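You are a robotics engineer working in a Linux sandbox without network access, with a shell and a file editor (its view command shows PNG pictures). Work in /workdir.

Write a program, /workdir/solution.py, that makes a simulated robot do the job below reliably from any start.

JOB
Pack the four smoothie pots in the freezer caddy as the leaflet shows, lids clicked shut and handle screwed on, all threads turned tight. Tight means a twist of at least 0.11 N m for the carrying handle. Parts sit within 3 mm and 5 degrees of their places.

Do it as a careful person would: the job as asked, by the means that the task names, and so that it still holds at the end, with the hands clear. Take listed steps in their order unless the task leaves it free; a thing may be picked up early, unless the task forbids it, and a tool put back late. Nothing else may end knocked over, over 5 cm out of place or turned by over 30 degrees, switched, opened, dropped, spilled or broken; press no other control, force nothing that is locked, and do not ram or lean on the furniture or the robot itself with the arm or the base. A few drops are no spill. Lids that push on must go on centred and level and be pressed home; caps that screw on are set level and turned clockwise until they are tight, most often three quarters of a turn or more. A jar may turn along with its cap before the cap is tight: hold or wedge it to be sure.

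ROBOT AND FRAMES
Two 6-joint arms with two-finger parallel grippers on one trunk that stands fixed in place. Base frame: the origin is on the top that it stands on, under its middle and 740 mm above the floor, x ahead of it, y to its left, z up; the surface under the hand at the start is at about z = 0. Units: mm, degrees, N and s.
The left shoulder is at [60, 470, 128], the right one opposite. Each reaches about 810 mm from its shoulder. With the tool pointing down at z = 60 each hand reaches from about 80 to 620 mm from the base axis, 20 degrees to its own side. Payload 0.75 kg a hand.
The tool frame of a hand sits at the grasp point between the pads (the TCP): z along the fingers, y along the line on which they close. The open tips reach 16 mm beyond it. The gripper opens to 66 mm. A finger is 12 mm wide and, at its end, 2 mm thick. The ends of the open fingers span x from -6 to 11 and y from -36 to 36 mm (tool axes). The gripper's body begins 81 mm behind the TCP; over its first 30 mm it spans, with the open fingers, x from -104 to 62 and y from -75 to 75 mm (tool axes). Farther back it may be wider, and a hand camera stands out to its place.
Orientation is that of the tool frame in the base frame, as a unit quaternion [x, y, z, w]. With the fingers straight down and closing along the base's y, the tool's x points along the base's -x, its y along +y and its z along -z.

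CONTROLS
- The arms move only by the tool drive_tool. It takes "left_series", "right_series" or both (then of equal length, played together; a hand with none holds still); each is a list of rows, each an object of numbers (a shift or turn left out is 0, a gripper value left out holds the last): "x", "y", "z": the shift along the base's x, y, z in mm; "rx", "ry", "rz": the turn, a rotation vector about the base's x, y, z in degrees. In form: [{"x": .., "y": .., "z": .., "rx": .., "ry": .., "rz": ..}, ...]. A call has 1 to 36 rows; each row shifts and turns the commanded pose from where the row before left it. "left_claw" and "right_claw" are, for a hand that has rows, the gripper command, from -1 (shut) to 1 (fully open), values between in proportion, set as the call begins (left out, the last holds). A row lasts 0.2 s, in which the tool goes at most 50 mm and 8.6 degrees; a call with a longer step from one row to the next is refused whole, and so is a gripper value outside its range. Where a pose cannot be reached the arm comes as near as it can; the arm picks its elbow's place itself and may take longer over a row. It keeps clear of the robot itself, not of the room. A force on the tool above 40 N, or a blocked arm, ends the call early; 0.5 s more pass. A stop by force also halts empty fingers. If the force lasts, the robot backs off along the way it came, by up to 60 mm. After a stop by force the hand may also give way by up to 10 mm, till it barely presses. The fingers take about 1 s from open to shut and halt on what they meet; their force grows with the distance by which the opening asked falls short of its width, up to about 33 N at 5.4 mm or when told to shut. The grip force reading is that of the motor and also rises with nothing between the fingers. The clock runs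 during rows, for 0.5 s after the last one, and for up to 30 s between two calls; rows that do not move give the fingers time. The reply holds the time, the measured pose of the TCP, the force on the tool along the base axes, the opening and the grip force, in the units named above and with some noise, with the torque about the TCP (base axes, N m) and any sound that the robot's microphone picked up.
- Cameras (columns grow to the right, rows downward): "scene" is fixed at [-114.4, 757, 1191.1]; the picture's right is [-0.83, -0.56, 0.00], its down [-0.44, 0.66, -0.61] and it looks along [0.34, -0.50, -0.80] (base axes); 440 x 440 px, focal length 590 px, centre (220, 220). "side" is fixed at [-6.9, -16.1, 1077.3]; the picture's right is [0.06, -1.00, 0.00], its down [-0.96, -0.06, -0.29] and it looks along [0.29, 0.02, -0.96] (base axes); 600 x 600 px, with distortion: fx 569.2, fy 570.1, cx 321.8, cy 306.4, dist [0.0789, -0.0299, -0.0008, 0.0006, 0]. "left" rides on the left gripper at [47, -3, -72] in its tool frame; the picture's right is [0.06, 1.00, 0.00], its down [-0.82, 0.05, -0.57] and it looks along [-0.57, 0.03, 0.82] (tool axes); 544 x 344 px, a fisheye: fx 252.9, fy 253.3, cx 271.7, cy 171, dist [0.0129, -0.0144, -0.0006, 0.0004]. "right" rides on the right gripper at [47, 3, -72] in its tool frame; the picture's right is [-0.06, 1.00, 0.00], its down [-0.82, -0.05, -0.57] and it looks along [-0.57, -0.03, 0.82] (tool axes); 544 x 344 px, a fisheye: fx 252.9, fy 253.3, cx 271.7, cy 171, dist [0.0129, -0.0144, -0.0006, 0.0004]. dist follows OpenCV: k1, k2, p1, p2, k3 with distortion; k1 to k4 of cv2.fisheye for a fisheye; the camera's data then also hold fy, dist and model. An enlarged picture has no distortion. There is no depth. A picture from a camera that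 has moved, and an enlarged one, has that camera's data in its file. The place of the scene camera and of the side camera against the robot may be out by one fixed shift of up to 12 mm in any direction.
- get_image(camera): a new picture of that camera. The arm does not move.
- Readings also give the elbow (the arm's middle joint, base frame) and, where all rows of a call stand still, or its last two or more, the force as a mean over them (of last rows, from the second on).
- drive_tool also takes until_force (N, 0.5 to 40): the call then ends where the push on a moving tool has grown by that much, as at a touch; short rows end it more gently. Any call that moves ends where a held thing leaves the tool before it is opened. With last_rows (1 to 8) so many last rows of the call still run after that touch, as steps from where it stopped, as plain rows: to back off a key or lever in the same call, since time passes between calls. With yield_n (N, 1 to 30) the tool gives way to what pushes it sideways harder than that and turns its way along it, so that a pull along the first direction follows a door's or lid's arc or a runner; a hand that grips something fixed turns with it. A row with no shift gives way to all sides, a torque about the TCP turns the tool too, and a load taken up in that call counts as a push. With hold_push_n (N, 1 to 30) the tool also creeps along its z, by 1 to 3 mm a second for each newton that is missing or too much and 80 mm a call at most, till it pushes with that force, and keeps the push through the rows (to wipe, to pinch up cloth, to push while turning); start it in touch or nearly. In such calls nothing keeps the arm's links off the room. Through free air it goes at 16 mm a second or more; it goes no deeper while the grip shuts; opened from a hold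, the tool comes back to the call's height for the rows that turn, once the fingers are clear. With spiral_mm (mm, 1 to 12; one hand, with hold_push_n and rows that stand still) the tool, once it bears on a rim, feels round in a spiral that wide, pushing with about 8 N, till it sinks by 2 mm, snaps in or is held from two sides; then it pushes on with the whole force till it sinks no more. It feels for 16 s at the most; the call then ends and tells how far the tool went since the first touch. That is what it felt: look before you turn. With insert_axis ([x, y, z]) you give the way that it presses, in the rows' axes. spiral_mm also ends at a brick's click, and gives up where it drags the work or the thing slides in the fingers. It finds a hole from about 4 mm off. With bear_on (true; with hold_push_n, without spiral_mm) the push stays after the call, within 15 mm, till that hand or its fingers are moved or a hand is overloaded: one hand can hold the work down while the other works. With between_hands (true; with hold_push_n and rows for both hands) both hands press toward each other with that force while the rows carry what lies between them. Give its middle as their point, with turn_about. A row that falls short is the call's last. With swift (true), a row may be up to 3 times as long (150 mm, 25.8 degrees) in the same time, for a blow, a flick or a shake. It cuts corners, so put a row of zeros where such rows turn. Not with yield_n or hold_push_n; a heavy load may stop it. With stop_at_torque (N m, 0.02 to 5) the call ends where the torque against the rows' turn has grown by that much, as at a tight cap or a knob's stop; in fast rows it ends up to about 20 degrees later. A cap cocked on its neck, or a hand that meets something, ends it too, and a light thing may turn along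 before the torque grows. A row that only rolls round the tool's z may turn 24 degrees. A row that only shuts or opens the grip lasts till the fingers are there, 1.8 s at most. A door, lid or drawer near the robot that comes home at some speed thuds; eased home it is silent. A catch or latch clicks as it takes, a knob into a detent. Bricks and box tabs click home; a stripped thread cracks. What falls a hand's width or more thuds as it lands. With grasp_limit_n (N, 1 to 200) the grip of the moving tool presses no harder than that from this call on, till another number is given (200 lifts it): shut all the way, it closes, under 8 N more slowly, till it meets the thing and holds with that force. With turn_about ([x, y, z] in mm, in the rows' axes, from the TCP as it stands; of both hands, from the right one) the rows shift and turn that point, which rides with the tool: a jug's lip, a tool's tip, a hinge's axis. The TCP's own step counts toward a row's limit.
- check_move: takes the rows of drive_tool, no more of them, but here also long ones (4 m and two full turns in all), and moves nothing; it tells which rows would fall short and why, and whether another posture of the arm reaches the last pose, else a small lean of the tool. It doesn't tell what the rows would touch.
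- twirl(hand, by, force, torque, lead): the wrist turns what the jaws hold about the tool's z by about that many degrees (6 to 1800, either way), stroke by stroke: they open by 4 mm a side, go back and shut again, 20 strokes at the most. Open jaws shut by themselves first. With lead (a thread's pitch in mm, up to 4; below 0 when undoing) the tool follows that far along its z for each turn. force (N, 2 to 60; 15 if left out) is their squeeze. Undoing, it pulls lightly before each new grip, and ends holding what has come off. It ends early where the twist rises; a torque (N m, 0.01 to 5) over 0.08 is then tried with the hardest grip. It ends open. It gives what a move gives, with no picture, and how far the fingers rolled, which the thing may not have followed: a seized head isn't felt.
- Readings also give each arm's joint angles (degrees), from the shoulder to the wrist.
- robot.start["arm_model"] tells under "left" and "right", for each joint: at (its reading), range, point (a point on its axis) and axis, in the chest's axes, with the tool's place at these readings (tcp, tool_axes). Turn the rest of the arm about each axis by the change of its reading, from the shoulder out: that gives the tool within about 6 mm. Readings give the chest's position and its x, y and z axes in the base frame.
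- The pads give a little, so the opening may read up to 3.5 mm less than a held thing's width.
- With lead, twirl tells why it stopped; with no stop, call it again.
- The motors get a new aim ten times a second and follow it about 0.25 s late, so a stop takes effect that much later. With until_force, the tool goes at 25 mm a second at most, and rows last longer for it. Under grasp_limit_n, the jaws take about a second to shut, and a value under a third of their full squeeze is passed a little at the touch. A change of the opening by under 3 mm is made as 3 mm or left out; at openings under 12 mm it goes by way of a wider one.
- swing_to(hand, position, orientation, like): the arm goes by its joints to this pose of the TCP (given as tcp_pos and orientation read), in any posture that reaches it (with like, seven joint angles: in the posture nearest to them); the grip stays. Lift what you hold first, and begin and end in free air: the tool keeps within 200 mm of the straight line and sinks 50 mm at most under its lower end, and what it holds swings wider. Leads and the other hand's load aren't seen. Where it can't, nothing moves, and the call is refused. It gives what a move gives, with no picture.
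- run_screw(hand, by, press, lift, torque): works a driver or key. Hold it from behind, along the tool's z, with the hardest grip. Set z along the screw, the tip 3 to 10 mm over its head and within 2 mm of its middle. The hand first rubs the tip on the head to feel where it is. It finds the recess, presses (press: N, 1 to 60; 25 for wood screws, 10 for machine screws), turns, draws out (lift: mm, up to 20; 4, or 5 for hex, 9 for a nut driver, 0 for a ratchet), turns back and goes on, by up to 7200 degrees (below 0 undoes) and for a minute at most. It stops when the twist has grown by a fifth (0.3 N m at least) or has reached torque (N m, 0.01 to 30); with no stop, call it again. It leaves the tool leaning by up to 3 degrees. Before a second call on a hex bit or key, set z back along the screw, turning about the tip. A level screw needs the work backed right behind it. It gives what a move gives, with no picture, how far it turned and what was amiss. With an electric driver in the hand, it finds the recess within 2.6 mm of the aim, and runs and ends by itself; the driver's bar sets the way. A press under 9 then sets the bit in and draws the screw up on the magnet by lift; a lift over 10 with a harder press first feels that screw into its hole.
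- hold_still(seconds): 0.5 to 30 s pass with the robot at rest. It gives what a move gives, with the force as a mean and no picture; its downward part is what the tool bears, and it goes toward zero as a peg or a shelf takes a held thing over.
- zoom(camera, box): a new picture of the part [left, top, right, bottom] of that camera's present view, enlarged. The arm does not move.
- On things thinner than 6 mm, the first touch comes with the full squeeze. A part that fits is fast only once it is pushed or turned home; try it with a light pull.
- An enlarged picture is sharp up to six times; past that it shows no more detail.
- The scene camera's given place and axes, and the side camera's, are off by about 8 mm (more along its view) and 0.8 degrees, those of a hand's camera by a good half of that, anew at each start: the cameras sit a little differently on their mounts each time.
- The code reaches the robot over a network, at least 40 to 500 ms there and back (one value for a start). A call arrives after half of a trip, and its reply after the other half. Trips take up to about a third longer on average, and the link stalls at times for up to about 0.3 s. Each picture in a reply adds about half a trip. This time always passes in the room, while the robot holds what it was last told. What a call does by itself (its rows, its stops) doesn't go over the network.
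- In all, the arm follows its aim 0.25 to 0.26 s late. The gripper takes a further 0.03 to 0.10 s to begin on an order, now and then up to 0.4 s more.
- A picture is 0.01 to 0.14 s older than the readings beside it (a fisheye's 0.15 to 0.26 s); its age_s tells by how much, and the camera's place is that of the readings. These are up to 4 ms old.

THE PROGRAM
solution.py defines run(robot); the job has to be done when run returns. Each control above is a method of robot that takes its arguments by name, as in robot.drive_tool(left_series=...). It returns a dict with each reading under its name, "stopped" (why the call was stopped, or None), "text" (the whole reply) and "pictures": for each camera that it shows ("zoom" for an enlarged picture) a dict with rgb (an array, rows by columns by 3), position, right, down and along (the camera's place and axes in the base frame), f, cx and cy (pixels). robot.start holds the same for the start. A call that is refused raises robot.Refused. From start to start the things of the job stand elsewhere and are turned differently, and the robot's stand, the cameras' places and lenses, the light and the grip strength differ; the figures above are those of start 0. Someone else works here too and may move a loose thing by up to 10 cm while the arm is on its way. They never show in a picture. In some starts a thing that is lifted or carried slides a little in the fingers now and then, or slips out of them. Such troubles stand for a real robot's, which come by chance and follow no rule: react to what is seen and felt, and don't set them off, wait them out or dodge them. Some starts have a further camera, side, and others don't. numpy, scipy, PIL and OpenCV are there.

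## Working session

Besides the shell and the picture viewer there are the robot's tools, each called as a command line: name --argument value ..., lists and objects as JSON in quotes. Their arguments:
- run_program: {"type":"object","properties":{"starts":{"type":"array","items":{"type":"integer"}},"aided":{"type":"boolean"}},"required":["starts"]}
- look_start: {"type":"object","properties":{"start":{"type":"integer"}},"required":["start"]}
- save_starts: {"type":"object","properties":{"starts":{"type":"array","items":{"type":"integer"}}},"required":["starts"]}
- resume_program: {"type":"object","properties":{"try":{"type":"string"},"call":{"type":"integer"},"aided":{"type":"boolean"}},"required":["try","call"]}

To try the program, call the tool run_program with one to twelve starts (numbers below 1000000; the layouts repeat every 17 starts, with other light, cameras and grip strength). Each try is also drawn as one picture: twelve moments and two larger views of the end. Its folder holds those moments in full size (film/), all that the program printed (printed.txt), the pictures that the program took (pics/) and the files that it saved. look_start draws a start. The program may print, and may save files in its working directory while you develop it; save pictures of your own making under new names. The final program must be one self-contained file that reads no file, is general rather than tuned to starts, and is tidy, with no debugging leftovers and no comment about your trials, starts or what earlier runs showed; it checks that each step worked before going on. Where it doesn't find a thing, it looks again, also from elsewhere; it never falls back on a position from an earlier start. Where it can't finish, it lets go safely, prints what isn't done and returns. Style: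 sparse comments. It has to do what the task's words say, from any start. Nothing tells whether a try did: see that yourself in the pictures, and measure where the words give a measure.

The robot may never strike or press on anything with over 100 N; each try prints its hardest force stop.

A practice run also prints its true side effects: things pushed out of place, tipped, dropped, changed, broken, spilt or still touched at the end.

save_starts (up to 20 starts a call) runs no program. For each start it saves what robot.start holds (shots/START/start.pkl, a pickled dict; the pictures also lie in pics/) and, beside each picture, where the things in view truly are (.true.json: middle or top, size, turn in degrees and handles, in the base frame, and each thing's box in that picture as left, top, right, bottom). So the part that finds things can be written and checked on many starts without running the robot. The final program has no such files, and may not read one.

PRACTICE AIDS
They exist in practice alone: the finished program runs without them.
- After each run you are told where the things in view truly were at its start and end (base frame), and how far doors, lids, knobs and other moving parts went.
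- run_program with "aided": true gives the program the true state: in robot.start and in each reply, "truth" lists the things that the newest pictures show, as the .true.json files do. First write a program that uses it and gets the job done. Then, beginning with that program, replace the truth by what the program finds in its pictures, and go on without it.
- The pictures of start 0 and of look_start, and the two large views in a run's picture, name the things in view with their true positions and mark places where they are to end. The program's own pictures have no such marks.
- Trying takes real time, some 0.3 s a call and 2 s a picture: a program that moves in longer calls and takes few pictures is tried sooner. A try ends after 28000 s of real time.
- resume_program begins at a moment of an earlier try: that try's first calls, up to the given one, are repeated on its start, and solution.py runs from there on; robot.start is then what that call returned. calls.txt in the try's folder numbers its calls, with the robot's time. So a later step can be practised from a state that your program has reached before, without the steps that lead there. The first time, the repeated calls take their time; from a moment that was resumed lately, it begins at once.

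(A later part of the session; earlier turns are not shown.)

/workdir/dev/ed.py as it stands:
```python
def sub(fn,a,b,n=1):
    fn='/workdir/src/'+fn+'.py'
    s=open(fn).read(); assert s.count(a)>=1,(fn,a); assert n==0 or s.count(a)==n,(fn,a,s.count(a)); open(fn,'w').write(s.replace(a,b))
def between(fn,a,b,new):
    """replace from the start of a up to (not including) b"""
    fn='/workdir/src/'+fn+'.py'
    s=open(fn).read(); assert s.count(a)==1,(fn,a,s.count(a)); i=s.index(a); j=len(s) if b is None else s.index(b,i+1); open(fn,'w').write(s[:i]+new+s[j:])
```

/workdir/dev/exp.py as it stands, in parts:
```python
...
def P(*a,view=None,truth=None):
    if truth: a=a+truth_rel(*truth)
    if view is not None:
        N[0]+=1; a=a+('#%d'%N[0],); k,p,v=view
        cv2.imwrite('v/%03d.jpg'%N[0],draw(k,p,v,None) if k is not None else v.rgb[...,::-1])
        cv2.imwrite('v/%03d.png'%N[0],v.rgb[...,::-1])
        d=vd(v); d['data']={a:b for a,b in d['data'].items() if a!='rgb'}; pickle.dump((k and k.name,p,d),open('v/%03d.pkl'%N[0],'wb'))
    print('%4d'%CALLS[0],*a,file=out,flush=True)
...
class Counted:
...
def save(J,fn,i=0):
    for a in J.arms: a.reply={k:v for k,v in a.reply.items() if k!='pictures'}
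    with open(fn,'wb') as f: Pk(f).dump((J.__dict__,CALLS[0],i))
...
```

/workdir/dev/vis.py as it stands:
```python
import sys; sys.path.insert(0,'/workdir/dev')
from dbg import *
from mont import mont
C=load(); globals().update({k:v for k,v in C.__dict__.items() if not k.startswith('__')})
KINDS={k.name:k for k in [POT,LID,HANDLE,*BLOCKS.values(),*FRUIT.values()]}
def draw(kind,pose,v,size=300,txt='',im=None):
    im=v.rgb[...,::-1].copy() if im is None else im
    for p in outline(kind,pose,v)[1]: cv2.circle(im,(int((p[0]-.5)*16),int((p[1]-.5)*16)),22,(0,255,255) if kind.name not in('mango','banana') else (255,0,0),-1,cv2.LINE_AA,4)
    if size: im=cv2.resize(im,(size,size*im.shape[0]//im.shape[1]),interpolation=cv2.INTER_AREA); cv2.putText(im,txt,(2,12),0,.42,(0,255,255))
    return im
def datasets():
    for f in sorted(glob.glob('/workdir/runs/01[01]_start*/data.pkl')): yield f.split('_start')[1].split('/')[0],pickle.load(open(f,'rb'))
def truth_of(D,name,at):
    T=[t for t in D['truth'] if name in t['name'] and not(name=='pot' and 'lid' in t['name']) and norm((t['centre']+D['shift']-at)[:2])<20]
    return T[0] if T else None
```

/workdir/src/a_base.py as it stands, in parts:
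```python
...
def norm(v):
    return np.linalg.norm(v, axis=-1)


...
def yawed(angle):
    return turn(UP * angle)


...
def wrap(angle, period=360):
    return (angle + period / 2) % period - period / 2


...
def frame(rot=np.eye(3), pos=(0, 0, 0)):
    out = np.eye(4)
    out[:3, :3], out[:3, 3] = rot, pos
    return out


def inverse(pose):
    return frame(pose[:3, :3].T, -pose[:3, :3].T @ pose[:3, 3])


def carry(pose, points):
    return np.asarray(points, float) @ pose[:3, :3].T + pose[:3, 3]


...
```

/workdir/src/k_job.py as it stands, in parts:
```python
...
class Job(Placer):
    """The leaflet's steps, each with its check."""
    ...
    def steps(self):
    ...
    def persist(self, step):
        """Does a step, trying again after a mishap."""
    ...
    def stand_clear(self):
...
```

```bash
cd /workdir && cat src/i_hands.py src/j_place.py
```

```text
# ---------------------------------------------------------------- handling parts

PINCH = np.array([0.0, 0.0, 13.0])
LOAD_BOX = [112, 0, 432, 320]
FILLINGS = [*BLOCKS.values(), *FRUIT.values()]


class Grip:
    """Fingers that pinch a part across its axis and lean from it by so many degrees."""

    def __init__(self, arm, kind, lean, spare=15):
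        self.arm, self.lean = arm, lean
        self.width, height, pinch = 2 * kind.radius, (kind.half - kind.bite) * (abs(lean) < 90), PINCH
        if kind is HANDLE and lean:
            self.width, height = SHAFT, -12.0
        elif kind is HANDLE:
            pinch = carry(inverse(arm.flange), PINCH) * [1, 0, 1]
        self.opening = min(OPEN, self.width + spare)
        rot = turn([0, -lean, 0]) @ DOWN
        self.held = inverse(frame(rot, UP * height - rot @ pinch))


def spins(arm, kind, pose):
    """The poses that a part might as well have as this one."""
    if kind.square:
        return [pose @ frame(yawed(spin)) for spin in range(0, 360, 90)]
    tilt = tilt_of(pose)
    rot = yawed(bearing(pose[:3, 2]) if tilt > 1 else arm.azimuth(pose[:3, 3])) @ turn([0, tilt, 0])
    return [frame(rot @ yawed(spin), pose[:3, 3]) for spin in range(0, 360, 15 if tilt > 1 else 20)]


def least(options):
    return min(options, key=lambda option: option[0], default=(np.inf, None))


class Hands(Finder):
    """Plans grips, and picks up, carries and sets down single parts."""

    def strain(self, grip, pose, but, resting=0.0):
        """How awkward or tight it is to hold a part at this pose; infinite where it can't be done."""
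        arm, tool = grip.arm, pose @ inverse(grip.held)
        if tool[2, 2] > -0.4 or norm(carry(tool, WRIST) + UP * 12 - arm.shoulder) > 598:
            return np.inf
        points = hand_points(round(grip.opening))
        body, points = points[:, 2] < -60, carry(tool, points)
        above = points[:, 2] - np.maximum(self.room.floor(points), resting)
        fingers, rest = self.room.gap(points[~body], but), min(self.room.gap(points[body], but), above[body].min())
        q = arm.solve(tool) if fingers > -3 and rest > 2 and above.min() > -5.5 else None
        if q is None:
            return np.inf
        tight = max(14 - min(fingers, rest), 0) / 4 + 3 * max(2 - fingers, 0) + max(1.5 - above.min(), 0)
        return (tight + max(25 - arm.shoulder_gap(tool), 0) / 3 + max(65 - q[2], 0) ** 2 / 400 + max(q[2] - 150, 0) / 15
                + max(35 - q[4], 0) / 15 + abs(q[3]) / 100 + abs(q[5]) / 250)

    def best(self, grip, poses, but):
        return least((self.strain(grip, pose, but), pose) for pose in poses)

    def pick_strain(self, grip, thing, pose):
        """The best way round to grip a part at this pose; ways that have missed it count against."""
        def missed(spun):
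            return sum(np.trace((spun @ inverse(grip.held))[:3, :3] @ rot.T) > 2.7 for rot in thing.missed)

        resting = carry(pose, thing.kind.cloud)[:, 2].min() - 1
        return least((self.strain(grip, spun, [thing], resting) + 2 * missed(spun), spun)
                     for spun in spins(grip.arm, thing.kind, pose))

    def finishes(self, thing, target, well):
        """The grips with which a part can be brought to the target, as (strain, grip, its pose there)."""
        kind, options = thing.kind, []
        for arm in self.arms:
            for lean in (0,) if kind is HANDLE else range(-24, 49, 8):
                grip, poses = Grip(arm, kind, lean), spins(arm, kind, self.room.caddy @ target)
                if kind is HANDLE:
                    strain = norm(self.room.caddy[:2, 3] - arm.shoulder[:2]) / 20 - 25
                    options += [(strain, grip, poses[0])] * int(strain < 4)
                    continue
                strain, pose = self.best(grip, poses, [thing] + self.room.in_well(well))
                strain += abs(lean) / 12 + thing.tried.count((arm.side, lean))
                options += [(strain, grip, pose)] * int(strain < np.inf)
        return sorted(options, key=lambda option: option[0])

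    def plan_relay(self, thing, finishes):
        """The best way to stand a part on the bare top so that one of these grips can take it from there."""
        kind, starts = thing.kind, []
        leans = [lean for lean in range(-152, 153, 8) if kind is not HANDLE or not 0 < abs(lean) < 44]
        # An upturned part is first brought onto its edge.
        tips = sorted({0, kind.rights // 2, kind.rights}) + [65, 91] * int(tilt_of(thing.pose) > 110)
        spare = 5 if self.room.on_caddy(thing.at) else 15
        for grip in (Grip(arm, kind, lean, spare) for arm in self.arms for lean in leans):
            strain, pose = self.pick_strain(grip, thing, thing.pose)
            starts += [(strain + abs(grip.lean) / 20, grip, pose)] * int(strain < np.inf)
        starts.sort(key=lambda option: option[0])
        best, places = (np.inf,), self.room.clearings(thing)
        for last, final, _ in finishes[:1] + [f for f in finishes if f[1].arm is not finishes[0][1].arm][:1]:
            for first, grip, pose in starts[:6] + sorted(starts[6:], key=lambda option: abs(option[1].lean))[:3]:
                def remoteness(place):
                    return sum(abs(norm(place[:2] - g.arm.shoulder[:2]) - 400) for g in (grip, final)) + 0.2 * norm(place - thing.at)

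                for place in sorted(places, key=remoteness)[:24:2]:
                    if first + last > best[0] - 1.5:
                        break
                    strain = first + last + self.pick_strain(final, thing, rested(kind, np.eye(3), place, 0))[0]
                    strain += 3 * sum(norm(place[:2] - other) < 90 for other in thing.unreached)
                    for tip in tips:
                        if strain + tip / 7 < best[0] and abs(grip.lean) - tip < 62:
                            tipped = turn([0, np.sign(grip.lean) * tip, 0])
                            poses = [rested(kind, yawed(grip.arm.azimuth(place) + way) @ tipped, place, 0) for way in range(0, 360, 30)]
                            more, down = self.best(grip, poses, [thing])
                            best = least([best, (strain + tip / 7 + more, grip, pose, down)])
        return best

    def fetch(self, thing, target, well=None):
        """Gets a part into a hand that can bring it to the target; gives the arm and the target, turned to suit."""
        for relays in range(5):
            if not self.inspect(thing):
                self.search(thing)
            finishes = self.finishes(thing, target, well)
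            if not finishes:
                raise Trouble("no hand can reach the place for the %s" % thing.kind.name)
            direct = (np.inf,)
            for last, grip, end in finishes:
                if last < direct[0]:
                    first, pose = self.pick_strain(grip, thing, thing.pose)
                    direct = least([direct, (first + last, grip, pose, end)])
            # A filling has to fall dead level, and a pot's open end shows best when it stands: both are stood up first.
            askew = tilt_of(thing.pose) > (1 if thing.kind in FILLINGS else 45 if thing.kind is POT else 180)
            penalty = -50 if askew and relays < 4 else 5 + 10 * relays
            relay = self.plan_relay(thing, finishes) if direct[0] > finishes[0][0] + penalty else (np.inf,)
            log("plan", thing.kind.name, "direct", direct[0], len(direct) > 1 and direct[1] and (direct[1].arm.side, direct[1].lean), "relay", relay[0], len(relay) > 1 and relay[1] and (relay[1].arm.side, relay[1].lean, relay[3][:3, 3], tilt_of(relay[3])))  #dev
            if direct[0] < relay[0] + penalty:
                _, grip, pose, end = direct
                self.pick(grip, thing, pose)
                thing.tried.append((grip.arm.side, grip.lean))
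                return grip.arm, inverse(self.room.caddy) @ end
            if relay[0] == np.inf:
                break
            _, grip, pose, down = relay
            self.pick(grip, thing, pose)
            thing.unreached.append(down[:2, 3])
            self.set_down(grip.arm, down)
            thing.unreached.pop()
            thing.pose = toppled(thing.kind, down)
        raise Trouble("the %s can't be gripped where it lies" % thing.kind.name)

    def pick(self, grip, thing, pose):
        arm, kind, thing.pose = grip.arm, thing.kind, pose
        tool = pose @ inverse(grip.held)
        thing.missed.append(tool[:3, :3])
        clear = min(thing.cloud[:, 2].max() - carry(tool, PINCH)[2], 26) + 8
        self.travel(arm, self.raised(arm, tool, tool[2, 3] + clear + 18), grip.opening)
        view = self.look_at(arm, thing, 12)
        pose, share = fit(kind, [view], slide(kind, view, pose, 4)[0], (2, 2, 1, 0.3, 0.3, 2), first=pose)
        log("  above", round(share, 2), difference(pose, thing.pose), view=(kind, pose, view))  #dev
        if share < (0.25 if kind in (HANDLE, POT) else 0.4):
            raise Trouble("the %s is no longer where it was" % kind.name)
        thing.pose = thing.origin = pose
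        tool = pose @ inverse(grip.held)
        arm.settle(self.raised(arm, tool, tool[2, 3] + clear), 1.5, 3, 4)
        arm.go(moved(tool, UP * 2), 8)
        miss = arm.settle(tool, 0.9, 1.0, 6, 0.3 if kind in FILLINGS else 0.7)
        if abs(miss[2]) > 4 or norm(miss[:2]) > 3:
            raise Trouble("the fingers do not get round the %s" % kind.name)
        arm.jaws(0, grasp_limit_n=kind.force)
        log("  gripped", miss, "w", arm.width, arm.q)  #dev
        if abs(arm.width + 2 - grip.width) > 5:
            raise Trouble("the %s is not between the fingers" % kind.name)
        thing.missed.pop()
        view = arm.look(box=LOAD_BOX)
        held, side = inverse(view.tool) @ pose, np.eye(3)[1]
        held = frame(swing(held[:3, 1], side) @ held[:3, :3], held[:3, 3] * (1 - side))
        pose, thing.share = self.fit_load(arm, kind, view, view.tool @ held)
        log("  reference", round(thing.share, 2), difference(inverse(view.tool) @ pose, held), view=(kind, pose, view))  #dev
        arm.load, thing.grip = thing, grip
        thing.held = thing.gripped = frame(held[:3, :3], (inverse(view.tool) @ pose)[:3, 3])
        self.rise(arm, 30)

    def fit_load(self, arm, kind, view, pose, across=1.0):
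        """Fits a held part across the line of sight, and its swing about the pads if it is one that swings."""
        axes = view.tool[:3, :3] @ swing(UP, (inverse(view.tool) @ pose)[:3, 3] - arm.mount[:3, 3])
        turns = (0.1, 0.1, 0.1) if kind in FILLINGS else (1, 3, 1)
        return fit(kind, [view], pose, (across, 0.3, 0.15, *turns), axes)

    def in_hand(self, arm, view):
        """Measures how the load sits in the fingers, and whether it has slid in them."""
        thing, tool = arm.load, view.tool
        kind, first = thing.kind, tool @ thing.gripped
        pose, share = self.fit_load(arm, kind, view, first)
        if share < 0.6 * thing.share or norm((pose - first)[:3, 3]) > 0.8:
            pinch, best = carry(tool, PINCH), share + 0.08
            slid = [moved(frame(turn(tool[:3, 1] * pivot), pinch) @ frame(pos=-pinch) @ first, -UP * down)
                    for pivot in ((0,) if kind in FILLINGS else (-12, -6, 0, 6, 12)) for down in (0, 1.5, 3, 4.5, 6, 8, 10)]
            for guess in sorted(slid, key=lambda guess: -slide(kind, view, guess, 1)[1])[:4]:
                other, better = self.fit_load(arm, kind, view, guess)
                if better > best:
                    pose, share, best, thing.gripped = other, better, better, inverse(tool) @ other
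                    log("  SLID", difference(pose, first))  #dev
        log("  in hand", round(share, 2), "w", arm.width, difference(inverse(tool) @ pose, thing.gripped), view=(kind, pose, view))  #dev
        if share < max(0.15, 0.4 * thing.share) or abs(arm.width + 2 - thing.grip.width) > 5:
            raise Trouble("the %s does not sit right in the fingers" % kind.name)
        thing.pose, thing.held = pose, inverse(tool) @ pose

    def let_go(self, arm, width):
        """Opens the fingers to this width and draws the hand up."""
        thing, arm.load = arm.load, None
        thing.pose, thing.held = arm.pose @ thing.held, None
        arm.jaws(min(width, OPEN))
        self.rise(arm, 14, 6)
        self.rise(arm, 25)

    def set_down(self, arm, pose):
        thing = arm.load
        tool = pose @ inverse(thing.held)
        self.travel(arm, self.raised(arm, tool, tool[2, 3] + 25))
        try:
            self.in_hand(arm, arm.look(box=LOAD_BOX))
        except Trouble:
            pose = moved(pose, UP * 2)
        tool = pose @ inverse(thing.held)
        arm.go(moved(tool, UP * 4), 8)
        arm.settle(tool, 2.5, 1.0, 5)
        log("  set down", difference(tool, arm.pose), arm.q)  #dev
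        self.let_go(arm, 2 * thing.kind.radius + (20 if thing.kind is HANDLE else 12))


class Placer(Hands):
    """Lines parts up with their places on the caddy, and looks how they sit there."""

    def __init__(self, robot):
        super().__init__(robot)
        self.centres = {well: [np.array(at, float)] for well, at in [*WELLS.items(), ("stud", (0, 0))]}

    def seat(self, well, height, on=None):
        """A place in the caddy's frame: amid the well and what is stacked in it, or on one layer of that stack."""
        return frame(pos=(*(np.mean(self.centres[well], 0) if on is None else self.centres[well][on]), height))

    def sight(self, arm, target):
        """One look at the caddy and any load; gives the tool pose that puts the load, or else the tool, at the target."""
        view = arm.look(box=LOAD_BOX)
        if arm.load is None:
            return self.caddy_in(view) @ target
        self.in_hand(arm, view)
        caddy = self.caddy_in(view)
        log("  load at", (inverse(caddy) @ arm.load.pose)[:3, 3] - target[:3, 3], truth=(arm.load, target))  #dev
        return caddy @ target @ inverse(arm.load.held)

    def line_up(self, arm, target, above, across, along, level=1.5):
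        """Moves and looks in turn till the load is seen this far above its target; gives the tool pose at the target."""
        for slack in (1, 1, 1, 1, 1.3, 1.6, 2, 2.5, 3):
            goal = self.sight(arm, target)
            pose = self.raised(arm, goal, goal[2, 3] + above)
            miss = difference(pose, arm.pose)
            if max(norm(miss[:2]) / across, abs(miss[2]) / along, norm(miss[3:5]) / level, abs(miss[5]) / 2) < slack:
                log("  lined up", miss, arm.q)  #dev
                return goal
            arm.settle(pose, 0.75 * across, 0.75 * along, 8, 0.6 * level)
        raise Trouble("the %s hand can't be lined up with the caddy" % arm.side)

    def hover(self, arm, target, over, across=0.8):
        """Brings the load over its target, with its foot at the height over; gives the tool pose at the target."""
        foot = target[2, 3] - arm.load.kind.half
        goal = self.room.caddy @ target @ inverse(arm.load.held)
        self.travel(arm, self.raised(arm, goal, goal[2, 3] + RIM + 20 - foot))
        goal = self.sight(arm, target)
        arm.go(self.raised(arm, goal, goal[2, 3] + over + 2 - foot), 10)
        arm.settle(self.raised(arm, goal, goal[2, 3] + over - foot), across, 1.2, 4)
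        return self.line_up(arm, target, over - foot, across, 1.5)

    def seated(self, thing, seat, spread, well=None):
        """Looks whether a part is at its seat, and where those under it in the well are.

        Gives its pose in the seat's frame, or None.
        """
        kind, point = thing.kind, carry(self.room.caddy, seat[:3, 3]) + UP * 20
        distance, slant = (220, 32) if kind is HANDLE else (150, 0) if kind in FILLINGS else (160, 20)
        arms = sorted(self.arms, key=lambda arm: norm((point - arm.shoulder)[:2]) - 1000 * (arm is self.active))
        if not any(self.face(arm, point, distance, slant, 0, most) for most in (8, 48) for arm in arms):
            raise Trouble("the %s can't be looked at" % kind.name)
        view = self.active.look(box=[150, 0, 394, 244])
        caddy = self.caddy_in(view)
        for under in self.room.in_well(well) if well else ():
            layer, reach = (1, 2) if under.kind is POT else (2, 5)
            first = caddy @ self.seat(well, under.at[2], layer)
            pose, share = fit(under.kind, [view], slide(under.kind, view, first, reach)[0], (3, 3, 0.1, 0.1, 0.1, 1), first=first)
            log("  under", under.kind.name, round(share, 2), (inverse(caddy) @ pose)[:2, 3] - WELLS[well])  #dev
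            if share > 0.4:
                self.centres[well][layer] = (inverse(caddy) @ pose)[:2, 3]
        first = caddy @ seat
        pose = fit(kind, [view], slide(kind, view, first, 2 if kind is POT else 9)[0], spread, first=first)[0]
        share, off = agreement(kind, [view], pose), inverse(first) @ pose
        log("  seated", kind.name, round(share, 2), off[:3, 3], "tilt", round(tilt_of(off), 1), "yaw", round(wrap(bearing(off[:3, 0]), 90), 1), self.active.side, thing.grip and thing.grip.lean, view=(kind, pose, view), truth=(thing, seat))  #dev
        if share < (0.4 if kind is POT else 0.3):
            return None
        thing.pose, thing.measured = self.room.caddy @ seat @ off, True
        return off

    def clearance(self, inside, outside, well):
        """How far one finger in a pot and one beside it stay from the pots, the deck and the stud (caddy's frame)."""
        walls = norm(outside[:, None, :2] - [stack[1] for name, stack in self.centres.items() if name in WELLS]) - POT.radius
        own = POT_INSIDE - norm(inside[:, :2] - self.centres[well][1])
        return min(np.maximum(own, inside[:, 2] - RIM).min(), np.maximum(walls.min(1), outside[:, 2] - RIM).min(),
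                   np.maximum(norm(outside[:, :2]) - 7, outside[:, 2] - STUD).min(), outside[:, 2].min() - DECK)

    def nudges(self, kind, well, pose, shift, on_top):
        """Ways for a finger in the pot to shift a part by a change of the opening: (strain, tool, opening, change)."""
        way, across = unit(shift), np.cross(UP, unit(shift))
        sink = 0 if on_top else 7.5 if kind is STRAWBERRY else 3.5
        for side, opens, roll, lean, width in product((-1, 1), (1, -1)[:1 + on_top], (0,) if on_top else range(-12, 19, 6),
                                                      range(-24, 25, 8), (16, 26, 36)):
            y = side * opens * way
            rot = turn(across * roll) @ turn(way * lean) @ np.c_[np.cross(UP, y), y, -UP]
            inside, outside = (finger_end(width, s) @ rot.T for s in (side, -side))
            tip = inside[:6].mean(0)
            tip[2] = inside[:6, 2].min() if on_top else tip[2]
            options = []
            for a, b in product(range(-8, 9, 4), repeat=2) if on_top else product((0.5, 1.0, 1.6), (-2, 0, 2)):
                tool = frame(rot, pose[:3, 3] + UP * (kind.half - sink) + across * b + way * a * on_top - tip)
                stroke = norm(shift) + a * (not on_top)
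                if not on_top:
                    tool[:3, 3] += way * (side_gap(kind, inverse(tool) @ pose, width, side) / np.cos(np.radians(roll)) - a)
                elif np.hypot(a, abs(b) + 6) > kind.radius:
                    continue
                room = min(self.clearance(inside + tool[:3, 3] + t * way, outside + tool[:3, 3] - t * way, well) for t in (0, stroke))
                if room > 0.3:
                    tight = 3 * max(2 - room, 0) + (np.hypot(a, b) / 8 if on_top else 2 * (1.6 - a) + abs(b) / 4)
                    options.append((tight + max(roll / 4, -roll / 24) + abs(lean) / 12, tool, width, side, opens))
            yield from sorted(options, key=lambda option: option[0])[:1]

    def nudge(self, thing, well, shift, on_top):
        """Shifts a filling in its pot with one finger, which pushes its side or drags it by its top."""
        kind, pose = thing.kind, inverse(self.room.caddy) @ thing.pose

        def options():
            for strain, target, *rest in self.nudges(kind, well, pose, shift, on_top):
                for arm in self.arms:
                    tool = self.room.caddy @ target
                    q, back = (arm.solve(tool @ frame(pos=-UP * out)) for out in (0, 45))
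                    if q is not None and back is not None and self.room.gap(carry(tool, hand_points(36)[-80:])) > 6:
                        yield strain + max(65 - back[2], 0) ** 2 / 400 + abs(q[5]) / 250 + (arm is not self.active), arm, target, *rest

        strain, *choice = least(options())
        if strain == np.inf:
            return False
        arm, target, width, side, opens = choice
        log("  nudge", kind.name, shift, "on top" if on_top else "side", round(strain, 1), arm.side, width, side, opens, "z", target[:3, 2])  #dev
        depth = (RIM + 4 - carry(target, PINCH)[2]) / -target[2, 2]
        above = target @ frame(pos=-UP * depth)
        self.travel(arm, self.raised(arm, self.room.caddy @ above, above[2, 3] + 25), width)
        arm.go(self.room.caddy @ above, 8)
        self.line_up(arm, above, 0, 1.2, 2)
        goal = self.sight(arm, target)
        short = 3.0 if on_top else 8.5 if kind is STRAWBERRY else 5.0
        arm.go(goal @ frame(pos=-UP * (short + 2)), 5)
        goal = self.line_up(arm, target @ frame(pos=-UP * short), 0, 1.1 if on_top else 0.7, 1.5) @ frame(pos=UP * short)
        arm.go(goal, 2)
        if on_top:
            before = arm.pose  #dev
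            arm.bear_down(arm.solve(goal), 2)
            log("  pressed", difference(arm.pose, goal), difference(arm.pose, before), arm.force)  #dev
            before = arm.pose  #dev
            arm.jaws(arm.width + opens * max(2 * norm(shift), 3.2))
            log("  dragged", difference(arm.pose, before)[:3] @ self.room.caddy[:3, :3], arm.width, arm.force)  #dev
        else:
            arm.settle(goal, 0.8, 0.8, 3)
            tool = target @ inverse(self.sight(arm, target)) @ arm.pose
            gap = side_gap(kind, inverse(tool) @ pose, arm.width, side)
            log("  beside", gap, difference(tool, target))  #dev
            arm.jaws(arm.width + max(2 * (max(gap, 0) + norm(shift)), 3.2))
            arm.jaws(arm.width - 3.5)
        lifted = arm.pose
        arm.go(lifted @ frame(pos=-UP * 6), 1.5)
        arm.go(lifted @ frame(pos=-UP * depth), 6)
        return True


def side_gap(kind, pose, width, side):
    """How far a part at this pose in the tool frame is from the back of one finger."""
    _, y, z = carry(pose, kind.cloud).T
    return np.min((side * y - width / 2 - 2 - TAPER * (TIP - z))[z < TIP + 0.5], initial=30)
```

```bash
cd /workdir && cat src/k_job.py; cat dev/sol_play.py; cat dev/exp.py
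```

```text
# ---------------------------------------------------------------- the job

LID_SHUT = 75.0
HANDLE_SEATED = 85.4
TIGHT = 0.26  # N m as read, which includes about 0.06 of the wrist's friction
STROKE_END = 150.0
TRIES = 6
NUDGES = 6


class Job(Placer):
    """The leaflet's steps, each with its check."""

    def __init__(self, robot):
        super().__init__(robot)
        self.doubts = []

    def put_pot(self, pot, well):
        arm, target = self.fetch(pot, self.seat(well, WELL_FLOOR + POT.half), well)
        goal = self.hover(arm, target, DECK + 3)
        for _ in range(4):
            if self.sink(arm, target, goal):
                return self.let_go(arm, OPEN)
            arm.go(self.raised(arm, arm.pose, goal[2, 3] + 27), 4)
            goal = self.line_up(arm, target, 25, 0.6, 1.5)
        raise Trouble("the pot does not enter its well")

    def sink(self, arm, target, goal):
        """Lowers a pot into its well; tells whether it went down without catching."""
        for height in (19, 14):
            arm.settle(moved(goal, UP * height), 0.8, 1.5, 3)
        height = (arm.pose - self.sight(arm, target))[2, 3]
        log("  pot down", height, difference(goal, arm.pose))  #dev
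        if height > 17:
            return False
        # From here on the well guides the pot.
        goal = moved(arm.pose, -UP * height)
        arm.settle(moved(goal, UP * 8), 1.2, 1.5, 2)
        log("  pot down", 8, difference(goal, arm.pose))  #dev
        if (arm.pose - goal)[2, 3] > 11.5:
            return False
        arm.settle(moved(goal, UP * 1.5), 1.2, 1.5, 2)
        log("  pot down", 1.5, difference(goal, arm.pose))  #dev
        arm.go(moved(goal, -UP * 0.5), 3)
        return True

    def pot_is_in(self, pot, well):
        off = self.seated(pot, self.seat(well, WELL_FLOOR + POT.half), (1, 1, 1, 1, 1, 1))
        if off is None or norm(off[:3, 3]) > 3 or tilt_of(off) > 3:
            return False
        self.centres[well].append(WELLS[well] + np.clip(0.75 * off[:2, 3], -1, 1))
        return True

    def put_filling(self, thing, well):
        """The fingers don't fit into the pot: they lower the part as far as they can and let it go there."""
        arm, target = self.fetch(thing, self.seat(well, RIM + 3), well)
        goal = self.hover(arm, target, RIM + 4, 1.2)
        width = 2 * thing.kind.radius + 2.5
        fingers = carry(inverse(thing.held), np.r_[finger_end(width, -1), finger_end(width, 1)])
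        lower = target[2, 3] - RIM - 1.5 + fingers[norm(fingers[:, :2]) > POT_INSIDE - 0.8, 2].min()
        target[2, 3] -= lower
        arm.go(moved(goal, UP * (2.5 - lower)), 5)
        arm.settle(moved(goal, -UP * lower), 0.5, 0.9, 4, 0.25)
        self.line_up(arm, target, 0, 0.6, 1.1, 0.4)
        arm.load, thing.pose, thing.held = None, arm.pose @ thing.held, None
        arm.jaws(width)
        arm.jaws(arm.width - 6)
        self.rise(arm, 25, 8)

    def filling_is_in(self, thing, well):
        """Looks for the part in its pot, and nudges it till the stack is centred. A block slides with what is pressed on it."""
        kind, fruit, stack = thing.kind, thing.kind is FRUIT[well], self.centres[well]
        seat = self.seat(well, POT_BED + kind.half + 2 * BLOCKS[well].half * fruit)
        for left in range(NUDGES, -1, -1):
            off = self.seated(thing, seat, (5, 5, 0.3, 2, 2, 10), well)
            if off is None:
                return False
            at = (seat @ off)[:2, 3]
            layers = np.array(stack[2:] + [at])
            worst = norm(np.array(stack) - layers[:, None]).max()
            slip, shift = np.r_[layers[0] - at, 0], np.r_[np.mean(stack[:2], 0) - layers.mean(0), 0]
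            log("  stack", round(worst, 1), np.array(stack[1:] + [at]).ravel() - np.tile(stack[0], len(stack)))  #dev
            if worst < (2.3 if fruit else 1.9) or not left:
                break
            if norm(slip) > (1.2 if kind is STRAWBERRY else 2.2) or fruit and norm(shift) < 1:
                slip = slip * (abs(slip) == abs(slip).max()) if kind.square else slip
                if self.nudge(thing, well, slip, False):
                    continue
                shift = slip
            if not self.nudge(thing, well, shift, True):
                break
        if worst > 3 or tilt_of(off) > 5 or kind.square and abs(wrap(bearing(off[:3, 0]), 90)) > 5:
            self.doubts.append("the %s is not within 3 mm and 5 degrees of its place" % kind.name)
        stack.append(at)
        return True

    def put_lid(self, lid, well):
        arm, target = self.fetch(lid, self.seat(well, LID_SHUT + 2.5, 1), well)
        for each in self.arms:
            each.sounds.clear()
        goal = self.hover(arm, target, RIM + 3)
        arm.go(goal, 4)
        self.let_go(arm, OPEN)

    def lid_is_on(self, lid, well):
        off = self.seated(lid, self.seat(well, LID_SHUT + 1, 1), (3, 3, 2, 5, 5, 1))
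        return off is not None and norm(off[:2, 3]) < 2.5 and off[2, 3] < 3 and tilt_of(off) < 3.5

    def clicked(self):
        return any(re.search("snap|click", sound) for arm in self.arms for sound in arm.sounds)

    def press_lid(self, well):
        """Presses a lid home with the fingertips, harder and harder till it clicks."""
        lid = next(thing for thing in self.room.in_well(well) if thing.kind is LID)

        def poses():
            for arm, lean, yaw in product(self.arms, range(0, 41, 8), (0, -45, 45)):
                tool = arm.posed(carry(lid.pose, [0, 0, LID.half]), yaw, lean)
                tool[:3, 3] -= tool[:3, :3] @ [6.0 * (lean > 0), 0, TIP]
                q = arm.solve(moved(tool, UP * 12))
                if q is not None and self.room.gap(carry(tool, hand_points(20)), self.room.in_well(well)) > 4:
                    yield lean / 10 + abs(yaw) / 90 + max(65 - q[2], 0) ** 2 / 300 + 2 * (arm is not self.active), arm, tool

        strain, *choice = least(poses())
        if strain == np.inf:
            raise Trouble("no hand can reach the lid")
        arm, tool = choice
        self.travel(arm, self.raised(arm, tool, tool[2, 3] + 25), 20)
        arm.settle(moved(tool, UP * 6), 1.2, 2, 6)
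        arm.go(tool, 3)
        q = arm.solve(tool)
        for force in (8, 13, 18, 23, 28, 33):
            arm.bear_down(q, force)
            log("  press", force, difference(arm.pose, tool)[:3], arm.force, arm.sounds)  #dev
            if self.clicked() or arm.force[2] > 35:
                break
        arm.go(moved(tool, UP * 15), 6)
        if not self.clicked():
            raise Trouble("the lid does not click shut")

    def put_handle(self, handle, well):
        """Lowers the handle onto the stud; where it only stands on the stud's top, feels for it a little aside."""
        arm, target = self.fetch(handle, self.seat(well, HANDLE_SEATED))
        goal = self.hover(arm, target, STUD + 3.5)
        for x, y in ((0, 0), (-1.7, 0), (1.7, 0), (0, -1.7), (0, 1.7), (-3.2, 0), (3.2, 0)):
            aside = moved(goal, goal[:3, :2] @ (x, y))
            for height in (15, 11, 7, 4, 2):
                arm.settle(self.raised(arm, aside, aside[2, 3] + height), 0.8, 2, 4 if height == 15 else 2)
                log("  handle down", height, difference(aside, arm.pose), arm.force)  #dev
            goal = self.sight(arm, target)
            if (arm.pose - goal)[2, 3] < 7.5:
                self.stroke(arm)
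                return self.let_go(arm, 54)
        raise Trouble("the handle does not go onto the stud")

    def handle_is_on(self, handle, well):
        off = self.seated(handle, self.seat(well, HANDLE_SEATED), (0.5, 0.5, 3, 1, 1, 1))
        return off is not None and norm(off[:2, 3]) < 2.5 and off[2, 3] < 6 and tilt_of(off) < 4

    def stroke(self, arm):
        """One clockwise stroke with a light push; tells whether the twist rose."""
        arm.bear_down(arm.q, 2)
        free = arm.roll(STROKE_END - arm.spin * arm.q[5], 4, stop_at_torque=0.1)
        log("  stroke", free, arm.q, arm.twist, arm.force, arm.pose[2, 3])  #dev
        return not free

    def tighten(self, arm):
        """Creeps on till the twist has read tight twice; tells whether it did."""
        firm = 0
        for _ in range(14):
            arm.roll(2, 1, rest=3)
            log("  tighten", arm.q[5], arm.twist, arm.width)  #dev
            firm += arm.twist > TIGHT
            if firm == 2 or arm.twist > 1.4 * TIGHT:
                return True
        return False

    def screw_handle(self):
        handle = self.room.in_well("stud")[0]
        arm, held = handle.grip.arm, handle.grip.held

        def tool(spin):
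            pose = arm.posed(self.room.caddy[:3, 3] + UP * handle.at[2], spin)
            return self.leaned(arm, frame(pose[:3, :3], pose[:3, 3] - pose[:3, :3] @ held[:3, 3]), handle.at + UP * 35, 4)

        self.travel(arm, self.raised(arm, tool(0), tool(0)[2, 3] + 45), 54)
        arm.go(moved(tool(0), UP * 3), 8)
        for _ in range(10):
            arm.go_joints(np.r_[arm.q[:5], -arm.spin * STROKE_END], 30)
            view = arm.look(box=LOAD_BOX)
            caddy = self.caddy_in(view)
            pose, share = fit(HANDLE, [view], caddy @ self.seat("stud", handle.at[2]), (0.3, 0.3, 2, 0.3, 0.3, 1))
            handle.pose = self.room.caddy @ inverse(caddy) @ pose
            log("  handle", round(share, 2), (inverse(caddy) @ pose)[:3, 3], view=(HANDLE, pose, view))  #dev
            arm.settle(tool(STROKE_END), 0.8, 2, 6)
            arm.jaws(0, grasp_limit_n=HANDLE.force)
            if abs(arm.width + 1 - 2 * HANDLE.radius) > 4:
                raise Trouble("the handle is not between the fingers")
            tight = self.stroke(arm) and self.tighten(arm)
            arm.jaws(54)
            if tight:
                break
        self.rise(arm, 45, 8)
        if not tight or not self.handle_is_on(handle, "stud") or handle.at[2] > HANDLE_SEATED + 1.8:
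            raise Trouble("the handle is not screwed down tight")

    def place(self, kind, well, put, check):
        """Brings a part of this kind to its place, unless a mishap has already left it there."""
        place = carry(self.room.caddy, self.seat(well, 0)[:3, 3])
        thing = min((thing for thing in self.room.things if thing.kind is kind and not thing.well),
                    key=lambda thing: norm((thing.at - place)[:2]))
        if not (norm((thing.at - place)[:2]) < 50 and check(thing, well)):
            put(thing, well)
            if not check(thing, well):
                raise Trouble("the %s is not in its place" % kind.name)
        thing.well = well

    def steps(self):
        yield "calibrating the arms", self.calibrate
        yield "finding the parts", self.take_stock
        for well in WELLS:
            yield "pot in the %s well" % well, partial(self.place, POT, well, self.put_pot, self.pot_is_in)
        for well, kind in [*BLOCKS.items(), *FRUIT.items()]:
            yield "%s in its pot" % kind.name, partial(self.place, kind, well, self.put_filling, self.filling_is_in)
        for well in WELLS:
            yield "lid on the %s pot" % well, partial(self.place, LID, well, self.put_lid, self.lid_is_on)
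            yield "that lid clicked shut", partial(self.press_lid, well)
        yield "handle on the stud", partial(self.place, HANDLE, "stud", self.put_handle, self.handle_is_on)
        yield "handle turned tight", self.screw_handle

    def recover(self):
        """Puts back what a hand still holds, and gets the hand clear."""
        arm = self.active
        if arm is None:
            return
        thing = arm.load
        arm.drive([STILL])
        if thing is not None:
            if abs(arm.width + 2 - thing.grip.width) < 6:
                self.rise(arm, 55, 8)
                self.set_down(arm, thing.origin)
                return
            thing.assume(carry(arm.pose, thing.held[:3, 3])[:2])
            arm.load, thing.held = None, None
        elif arm.width > 8:
            arm.jaws(min(OPEN, arm.width + (12 if carry(arm.pose, PINCH)[2] < 60 or arm.pose[2, 3] > 110 else 0)))
        arm.unstick()
        self.rise(arm, 40, 10)

    def persist(self, step):
        """Does a step, trying again after a mishap."""
        for attempt in range(TRIES):
            try:
                if attempt:
                    self.recover()
                    if self.room.bare is not None:
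                        self.check_caddy(self.active or self.arms[0])
                return step()
            except Trouble as trouble:
                log("TROUBLE", trouble)  #dev
                last = trouble
        raise last

    def stand_clear(self):
        for _ in range(3):
            try:
                if self.active is not None:
                    self.recover()
                    self.park(self.active)
                return
            except Trouble as trouble:
                print("While clearing the hands:", trouble)


def run(robot):
    job = Job(robot)
    steps = list(job.steps())
    try:
        while steps:
            job.persist(steps[0][1])
            steps.pop(0)
    except Trouble as trouble:
        print("Stopped because %s. Not done: %s." % (trouble, "; ".join(name for name, _ in steps)))
    job.stand_clear()
    for doubt in job.doubts:
        print("Not right:", doubt)
    if not steps and not job.doubts:
        print("The caddy is packed.")
import sys; sys.path.insert(0,'/workdir/dev')
from exp import *
def run(robot): play(robot)
import sys
sys.path.insert(0,'/workdir/dev')
from vis import *
out=open('out.txt','w'); os.makedirs('v',exist_ok=True); N=[0]; TR=[]; CALLS=[0]; T0=time.time()
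TRUTH=[None]
def truth_rel(thing,seat):
    T=TRUTH[0]
    if not T: return ()
    cad=[t for t in T if 'caddy' in t['name']]
    if not cad: return ()
    c=frame(yawed(cad[0]['yaw']),[*cad[0]['centre'][:2],0]); n=thing.kind.name
    K=[carry(inverse(c),t['centre'])-seat[:3,3] for t in T if (t['name']=='freezer pot' if n=='pot' else n in t['name'])]
    K=[k for k in K if norm(k[:2])<30]
    return ('TRUE',K[0]) if K else ()
def P(*a,view=None,truth=None):
    if truth: a=a+truth_rel(*truth)
    if view is not None:
        N[0]+=1; a=a+('#%d'%N[0],); k,p,v=view
        cv2.imwrite('v/%03d.jpg'%N[0],draw(k,p,v,None) if k is not None else v.rgb[...,::-1])
        cv2.imwrite('v/%03d.png'%N[0],v.rgb[...,::-1])
        d=vd(v); d['data']={a:b for a,b in d['data'].items() if a!='rgb'}; pickle.dump((k and k.name,p,d),open('v/%03d.pkl'%N[0],'wb'))
    print('%4d'%CALLS[0],*a,file=out,flush=True)
C.log=P
tf=open('trace.txt','w')
def tr(a,begin,goal,aim,heading): print(a.side[0],*np.r_[begin,goal,aim,a.q,heading,a.reply[a.side+'_contact_force']].round(3),file=tf,flush=True)
C.trace=tr
class Counted:
    def __init__(s,r,base=0): s.r=r; s.start=r.start; s.Refused=r.Refused; CALLS[0]=base
    def __getattr__(s,n):
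        f=getattr(s.r,n)
        def g(**k):
            CALLS[0]+=1; r=f(**k)
            if n in('zoom','get_image'): TRUTH[0]=r.get('truth')
            ex=[l for l in r['text'].split('\n') if l.strip() and not any(w in l for w in('stops so far','clock','left_','right_','chest','joints allow','icture','truth'))]
            if ex and n not in('zoom','get_image'): P('   text',n,ex)
            return r
        return g
import io,traceback
class Pk(pickle.Pickler):
    def persistent_id(s,o): return o.name if isinstance(o,Kind) else 'ROBOT' if isinstance(o,Counted) else None
def save(J,fn,i=0):
    for a in J.arms: a.reply={k:v for k,v in a.reply.items() if k!='pictures'}
    with open(fn,'wb') as f: Pk(f).dump((J.__dict__,CALLS[0],i))
def restore(robot,fn):
    R=Counted(robot)
    class U(pickle.Unpickler):
        def persistent_load(s,n): return R if n=='ROBOT' else KINDS[n]
    J=Job.__new__(Job); d,CALLS[0],i=U(open(fn,'rb')).load(); J.__dict__.update(d); return J,i
def play(robot,fn=None,stop=99):
    J,i0=restore(robot,fn) if fn else (Job(Counted(robot)),0)
    try:
        for i,(name,f) in enumerate(J.steps()):
            if i<i0: continue
            if i>=stop: break
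            P('=== STEP',i,name,'t=%.0f'%max(a.reply.get('clock',0) for a in J.arms),'real %.0f'%(time.time()-T0)); save(J,'s%02d.pkl'%i,i); J.persist(f)
        if stop==99: J.stand_clear()
    except SystemExit: pass
    except Exception as e: P('FAILED',traceback.format_exc())
    save(J,'end.pkl',i); P('end',J.doubts); return J
def upgrade(J):
    for a in J.arms: a.left_over=getattr(a,"left_over",STILL)
    for t in J.room.things:
        if not hasattr(t,"missed"): t.missed=[]
        if not hasattr(t,"unreached"): t.unreached=[]
    for w,c in J.centres.items():
        if not isinstance(c,list):
            J.centres[w]=[np.array(WELLS.get(w,(0,0)),float)]+[c]*any(t.kind is POT for t in J.room.in_well(w))+[(inverse(J.room.caddy)@t.pose)[:2,3] for t in J.room.in_well(w) if t.kind in BLOCKS.values()]
    return J
_restore=restore
def restore(robot,fn):
    J,i=_restore(robot,fn); return upgrade(J),i
def inject(J,p,seed,kinds=None):
    """practice only: lets things fall over the caddy"""
    rng=np.random.default_rng(seed); orig=Arm.drive; plan={}
    def drive(self,rows,claw=None,**o):
        t=self.load
        if t is not None and t not in plan: plan[t]=rng.uniform(-25,110) if rng.random()<p and (kinds is None or t.kind in kinds) else None
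        if t is not None and plan[t] is not None and not o:
            at=carry(self.pose,t.held[:3,3]); P_=at+np.cumsum(np.array(rows)[:,:3],0)
            depth=95-abs(carry(inverse(J.room.caddy),P_)[:,:2]).max(1)
            run=np.cumsum(norm(np.array(rows)[:,:2])*(depth>-25))-25
            if run[-1]>-10 and depth[-1]>20:
                f=np.linspace(0,len(rows),len(rows)*20+1); r=np.interp(f,np.arange(len(rows)+1),np.r_[-25,run]); k=f[min(np.searchsorted(r,min(plan[t],run[-1]-.01)),len(f)-1)]
                plan[t]=None; i=min(int(k),len(rows)-1)
                orig(self,list(rows[:i])+[np.array(rows[i])*(k-i)]+[STILL],claw)
                w=self.width; orig(self,[STILL],min(66,w+8)); P('INJECTED',t.kind.name,carry(inverse(J.room.caddy),carry(self.pose,t.held[:3,3])))
                orig(self,[STILL]*3,0); self.aim=None
                raise Trouble('injected slip')
        return orig(self,rows,claw,**o)
    Arm.drive=drive
def stress(robot,p,seed,kinds=None,stop=99,fn=None):
    J,i0=restore(robot,fn) if fn else (Job(Counted(robot)),0); inject(J,p,seed,kinds); C.TRIES=3
    for i,(name,f) in enumerate(J.steps()):
        if i<i0: continue
        if i>=stop: break
        P('=== STEP',i,name,'t=%.0f'%max(a.reply.get('clock',0) for a in J.arms),'real %.0f'%(time.time()-T0)); save(J,'s%02d.pkl'%i,i)
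        try: J.persist(f)
        except Trouble as e: P('FAILED',name,e); break
        except Exception as e: P('FAILED',traceback.format_exc()); break
    save(J,'end.pkl',i); P('end',J.doubts)
def mess(J,thing,stages):
    for i in range(stages):
        P('MESS',thing.kind.name,i)
        if not J.inspect(thing): J.search(thing)
        thing.pose=flipped(thing.pose)
        if tilt_of(thing.pose)<30: break
        fin=J.finishes(thing,J.seat('green',RIM+3),'green'); r=J.plan_relay(thing,fin)
        if r[0]==np.inf: P('no relay'); return
        _,grip,pose,down=r; P('  relay',grip.arm.side,grip.lean,down[:3,3],tilt_of(down))
        J.pick(grip,thing,pose); J.set_down(grip.arm,down); thing.pose=flipped(toppled(thing.kind,down))
def messy(robot,what,stop=99):
    J=Job(Counted(robot)); J.persist(J.calibrate); J.persist(J.take_stock)
    for k,n,stages in what:
        try: mess(J,[t for t in J.room.things if t.kind is k][n],stages)
        except Trouble as e:
            P('TROUBLE in mess',e); J.recover()
    save(J,'m02.pkl',2); P('messed')
    for i,(name,f) in enumerate(J.steps()):
        if i<2: continue
        if i>=stop: break
        P('=== STEP',i,name,'t=%.0f'%max(a.reply.get('clock',0) for a in J.arms),'real %.0f'%(time.time()-T0)); save(J,'s%02d.pkl'%i,i)
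        try: J.persist(f)
        except Trouble as e: P('FAILED',name,e); break
        except Exception as e: P('FAILED',traceback.format_exc()); break
    J.stand_clear(); save(J,'end.pkl',i); P('end',J.doubts)
```

```bash
cd /workdir/dev && cat >> exp.py <<'EOF'
def final_truth(J,tag):
    r=J.robot.get_image(camera='scene'); T=r.get('truth')
    if not T: return
    cad=[t for t in T if 'caddy' in t['name']]
    if not cad: return
    c=frame(yawed(cad[0]['yaw']),[*cad[0]['centre'][:2],0])
    for t in T:
        at=carry(inverse(c),t['centre']); w=min(list(WELLS.items())+[('stud',(0,0))],key=lambda kv:norm(at[:2]-kv[1]))
        P(tag,t['name'].replace(' ','_'),w[0],*(at-(*w[1],0)).round(2),round(wrap(t['yaw']-cad[0]['yaw'],90),1),{k:v for k,v in t.items() if k not in('name','centre','yaw','box','size')})
def play2(robot):
    J=Job(Counted(robot))
    try:
        for i,(name,f) in enumerate(J.steps()):
            if i==14: final_truth(J,'MID')
            P('=== STEP',i,name,'t=%.0f'%max(a.reply.get('clock',0) for a in J.arms),'real %.0f'%(time.time()-T0)); save(J,'s%02d.pkl'%i,i); J.persist(f)
    except Exception as e: P('FAILED',traceback.format_exc())
    J.stand_clear(); final_truth(J,'FIN')
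    save(J,'end.pkl',i); P('end',J.doubts); return J
EOF
python - <<'EOF'
from ed import *
sub('k_job','if worst < (2.3 if fruit else 1.9) or not left:','if worst < 1.9 or not left:')
EOF
cd .. && cat > solution.py <<'EOF'
import sys; sys.path.insert(0,'/workdir/dev')
from exp import *
def run(robot): play2(robot)
EOF
grep -n "worst <" src/k_job.py; ls shots/*/pics/*.true.json | head -1 | xargs head -c 700; cat dev/brief.py
```

```text
85:            if worst < 1.9 or not left:
{"time_s": 0.0, "things": [{"name": "freezer caddy", "centre": [251.0, 6.0, 24.0], "size": [190.0, 190.0, 48.0], "yaw": -170.0, "tilt": 0, "foot_top_z": [0.0, 48.0], "box": [24, -114, 278, 104]}, {"name": "freezer pot", "centre": [467.0, 333.0, 39.0], "size": [53.0, 53.0, 62.0], "yaw": 172.0, "tilt": 0, "foot_top_z": [8.0, 70.0]}, {"name": "frozen spinach block", "centre": [237.0, -195.0, 19.0], "size": [41.0, 41.0, 22.0], "yaw": -163.0, "tilt": 0, "foot_top_z": [8.0, 30.0], "box": [18, -26, 70, 35]}, {"name": "banana chunk", "centre": [346.0, -229.0, 20.0], "size": [28.0, 28.0, 24.0], "yaw": -16.0, "tilt": 0, "foot_top_z": [8.0, 32.0], "box": [25, 67, 51, 97]}, {"name": "freezer pot", "centimport sys,glob,re
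for d in sorted(glob.glob('/workdir/runs/%03d_*'%int(sys.argv[1]))):
    if len(sys.argv)>2 and not d.endswith('start'+sys.argv[2]): continue
    print('#####',d)
    for l in open(d+'/out.txt'):
        if re.search(r'TROUBLE|FAILED|SLID|stack|nudge|seated (pot|lid|handle)|end |search|tighten|text|Error|STEP 2[23]|plan.*relay [-\d]|calibrated',l) and 'heard: snap' not in l and 'stops so far' not in l: print(l.rstrip()[:170])
```

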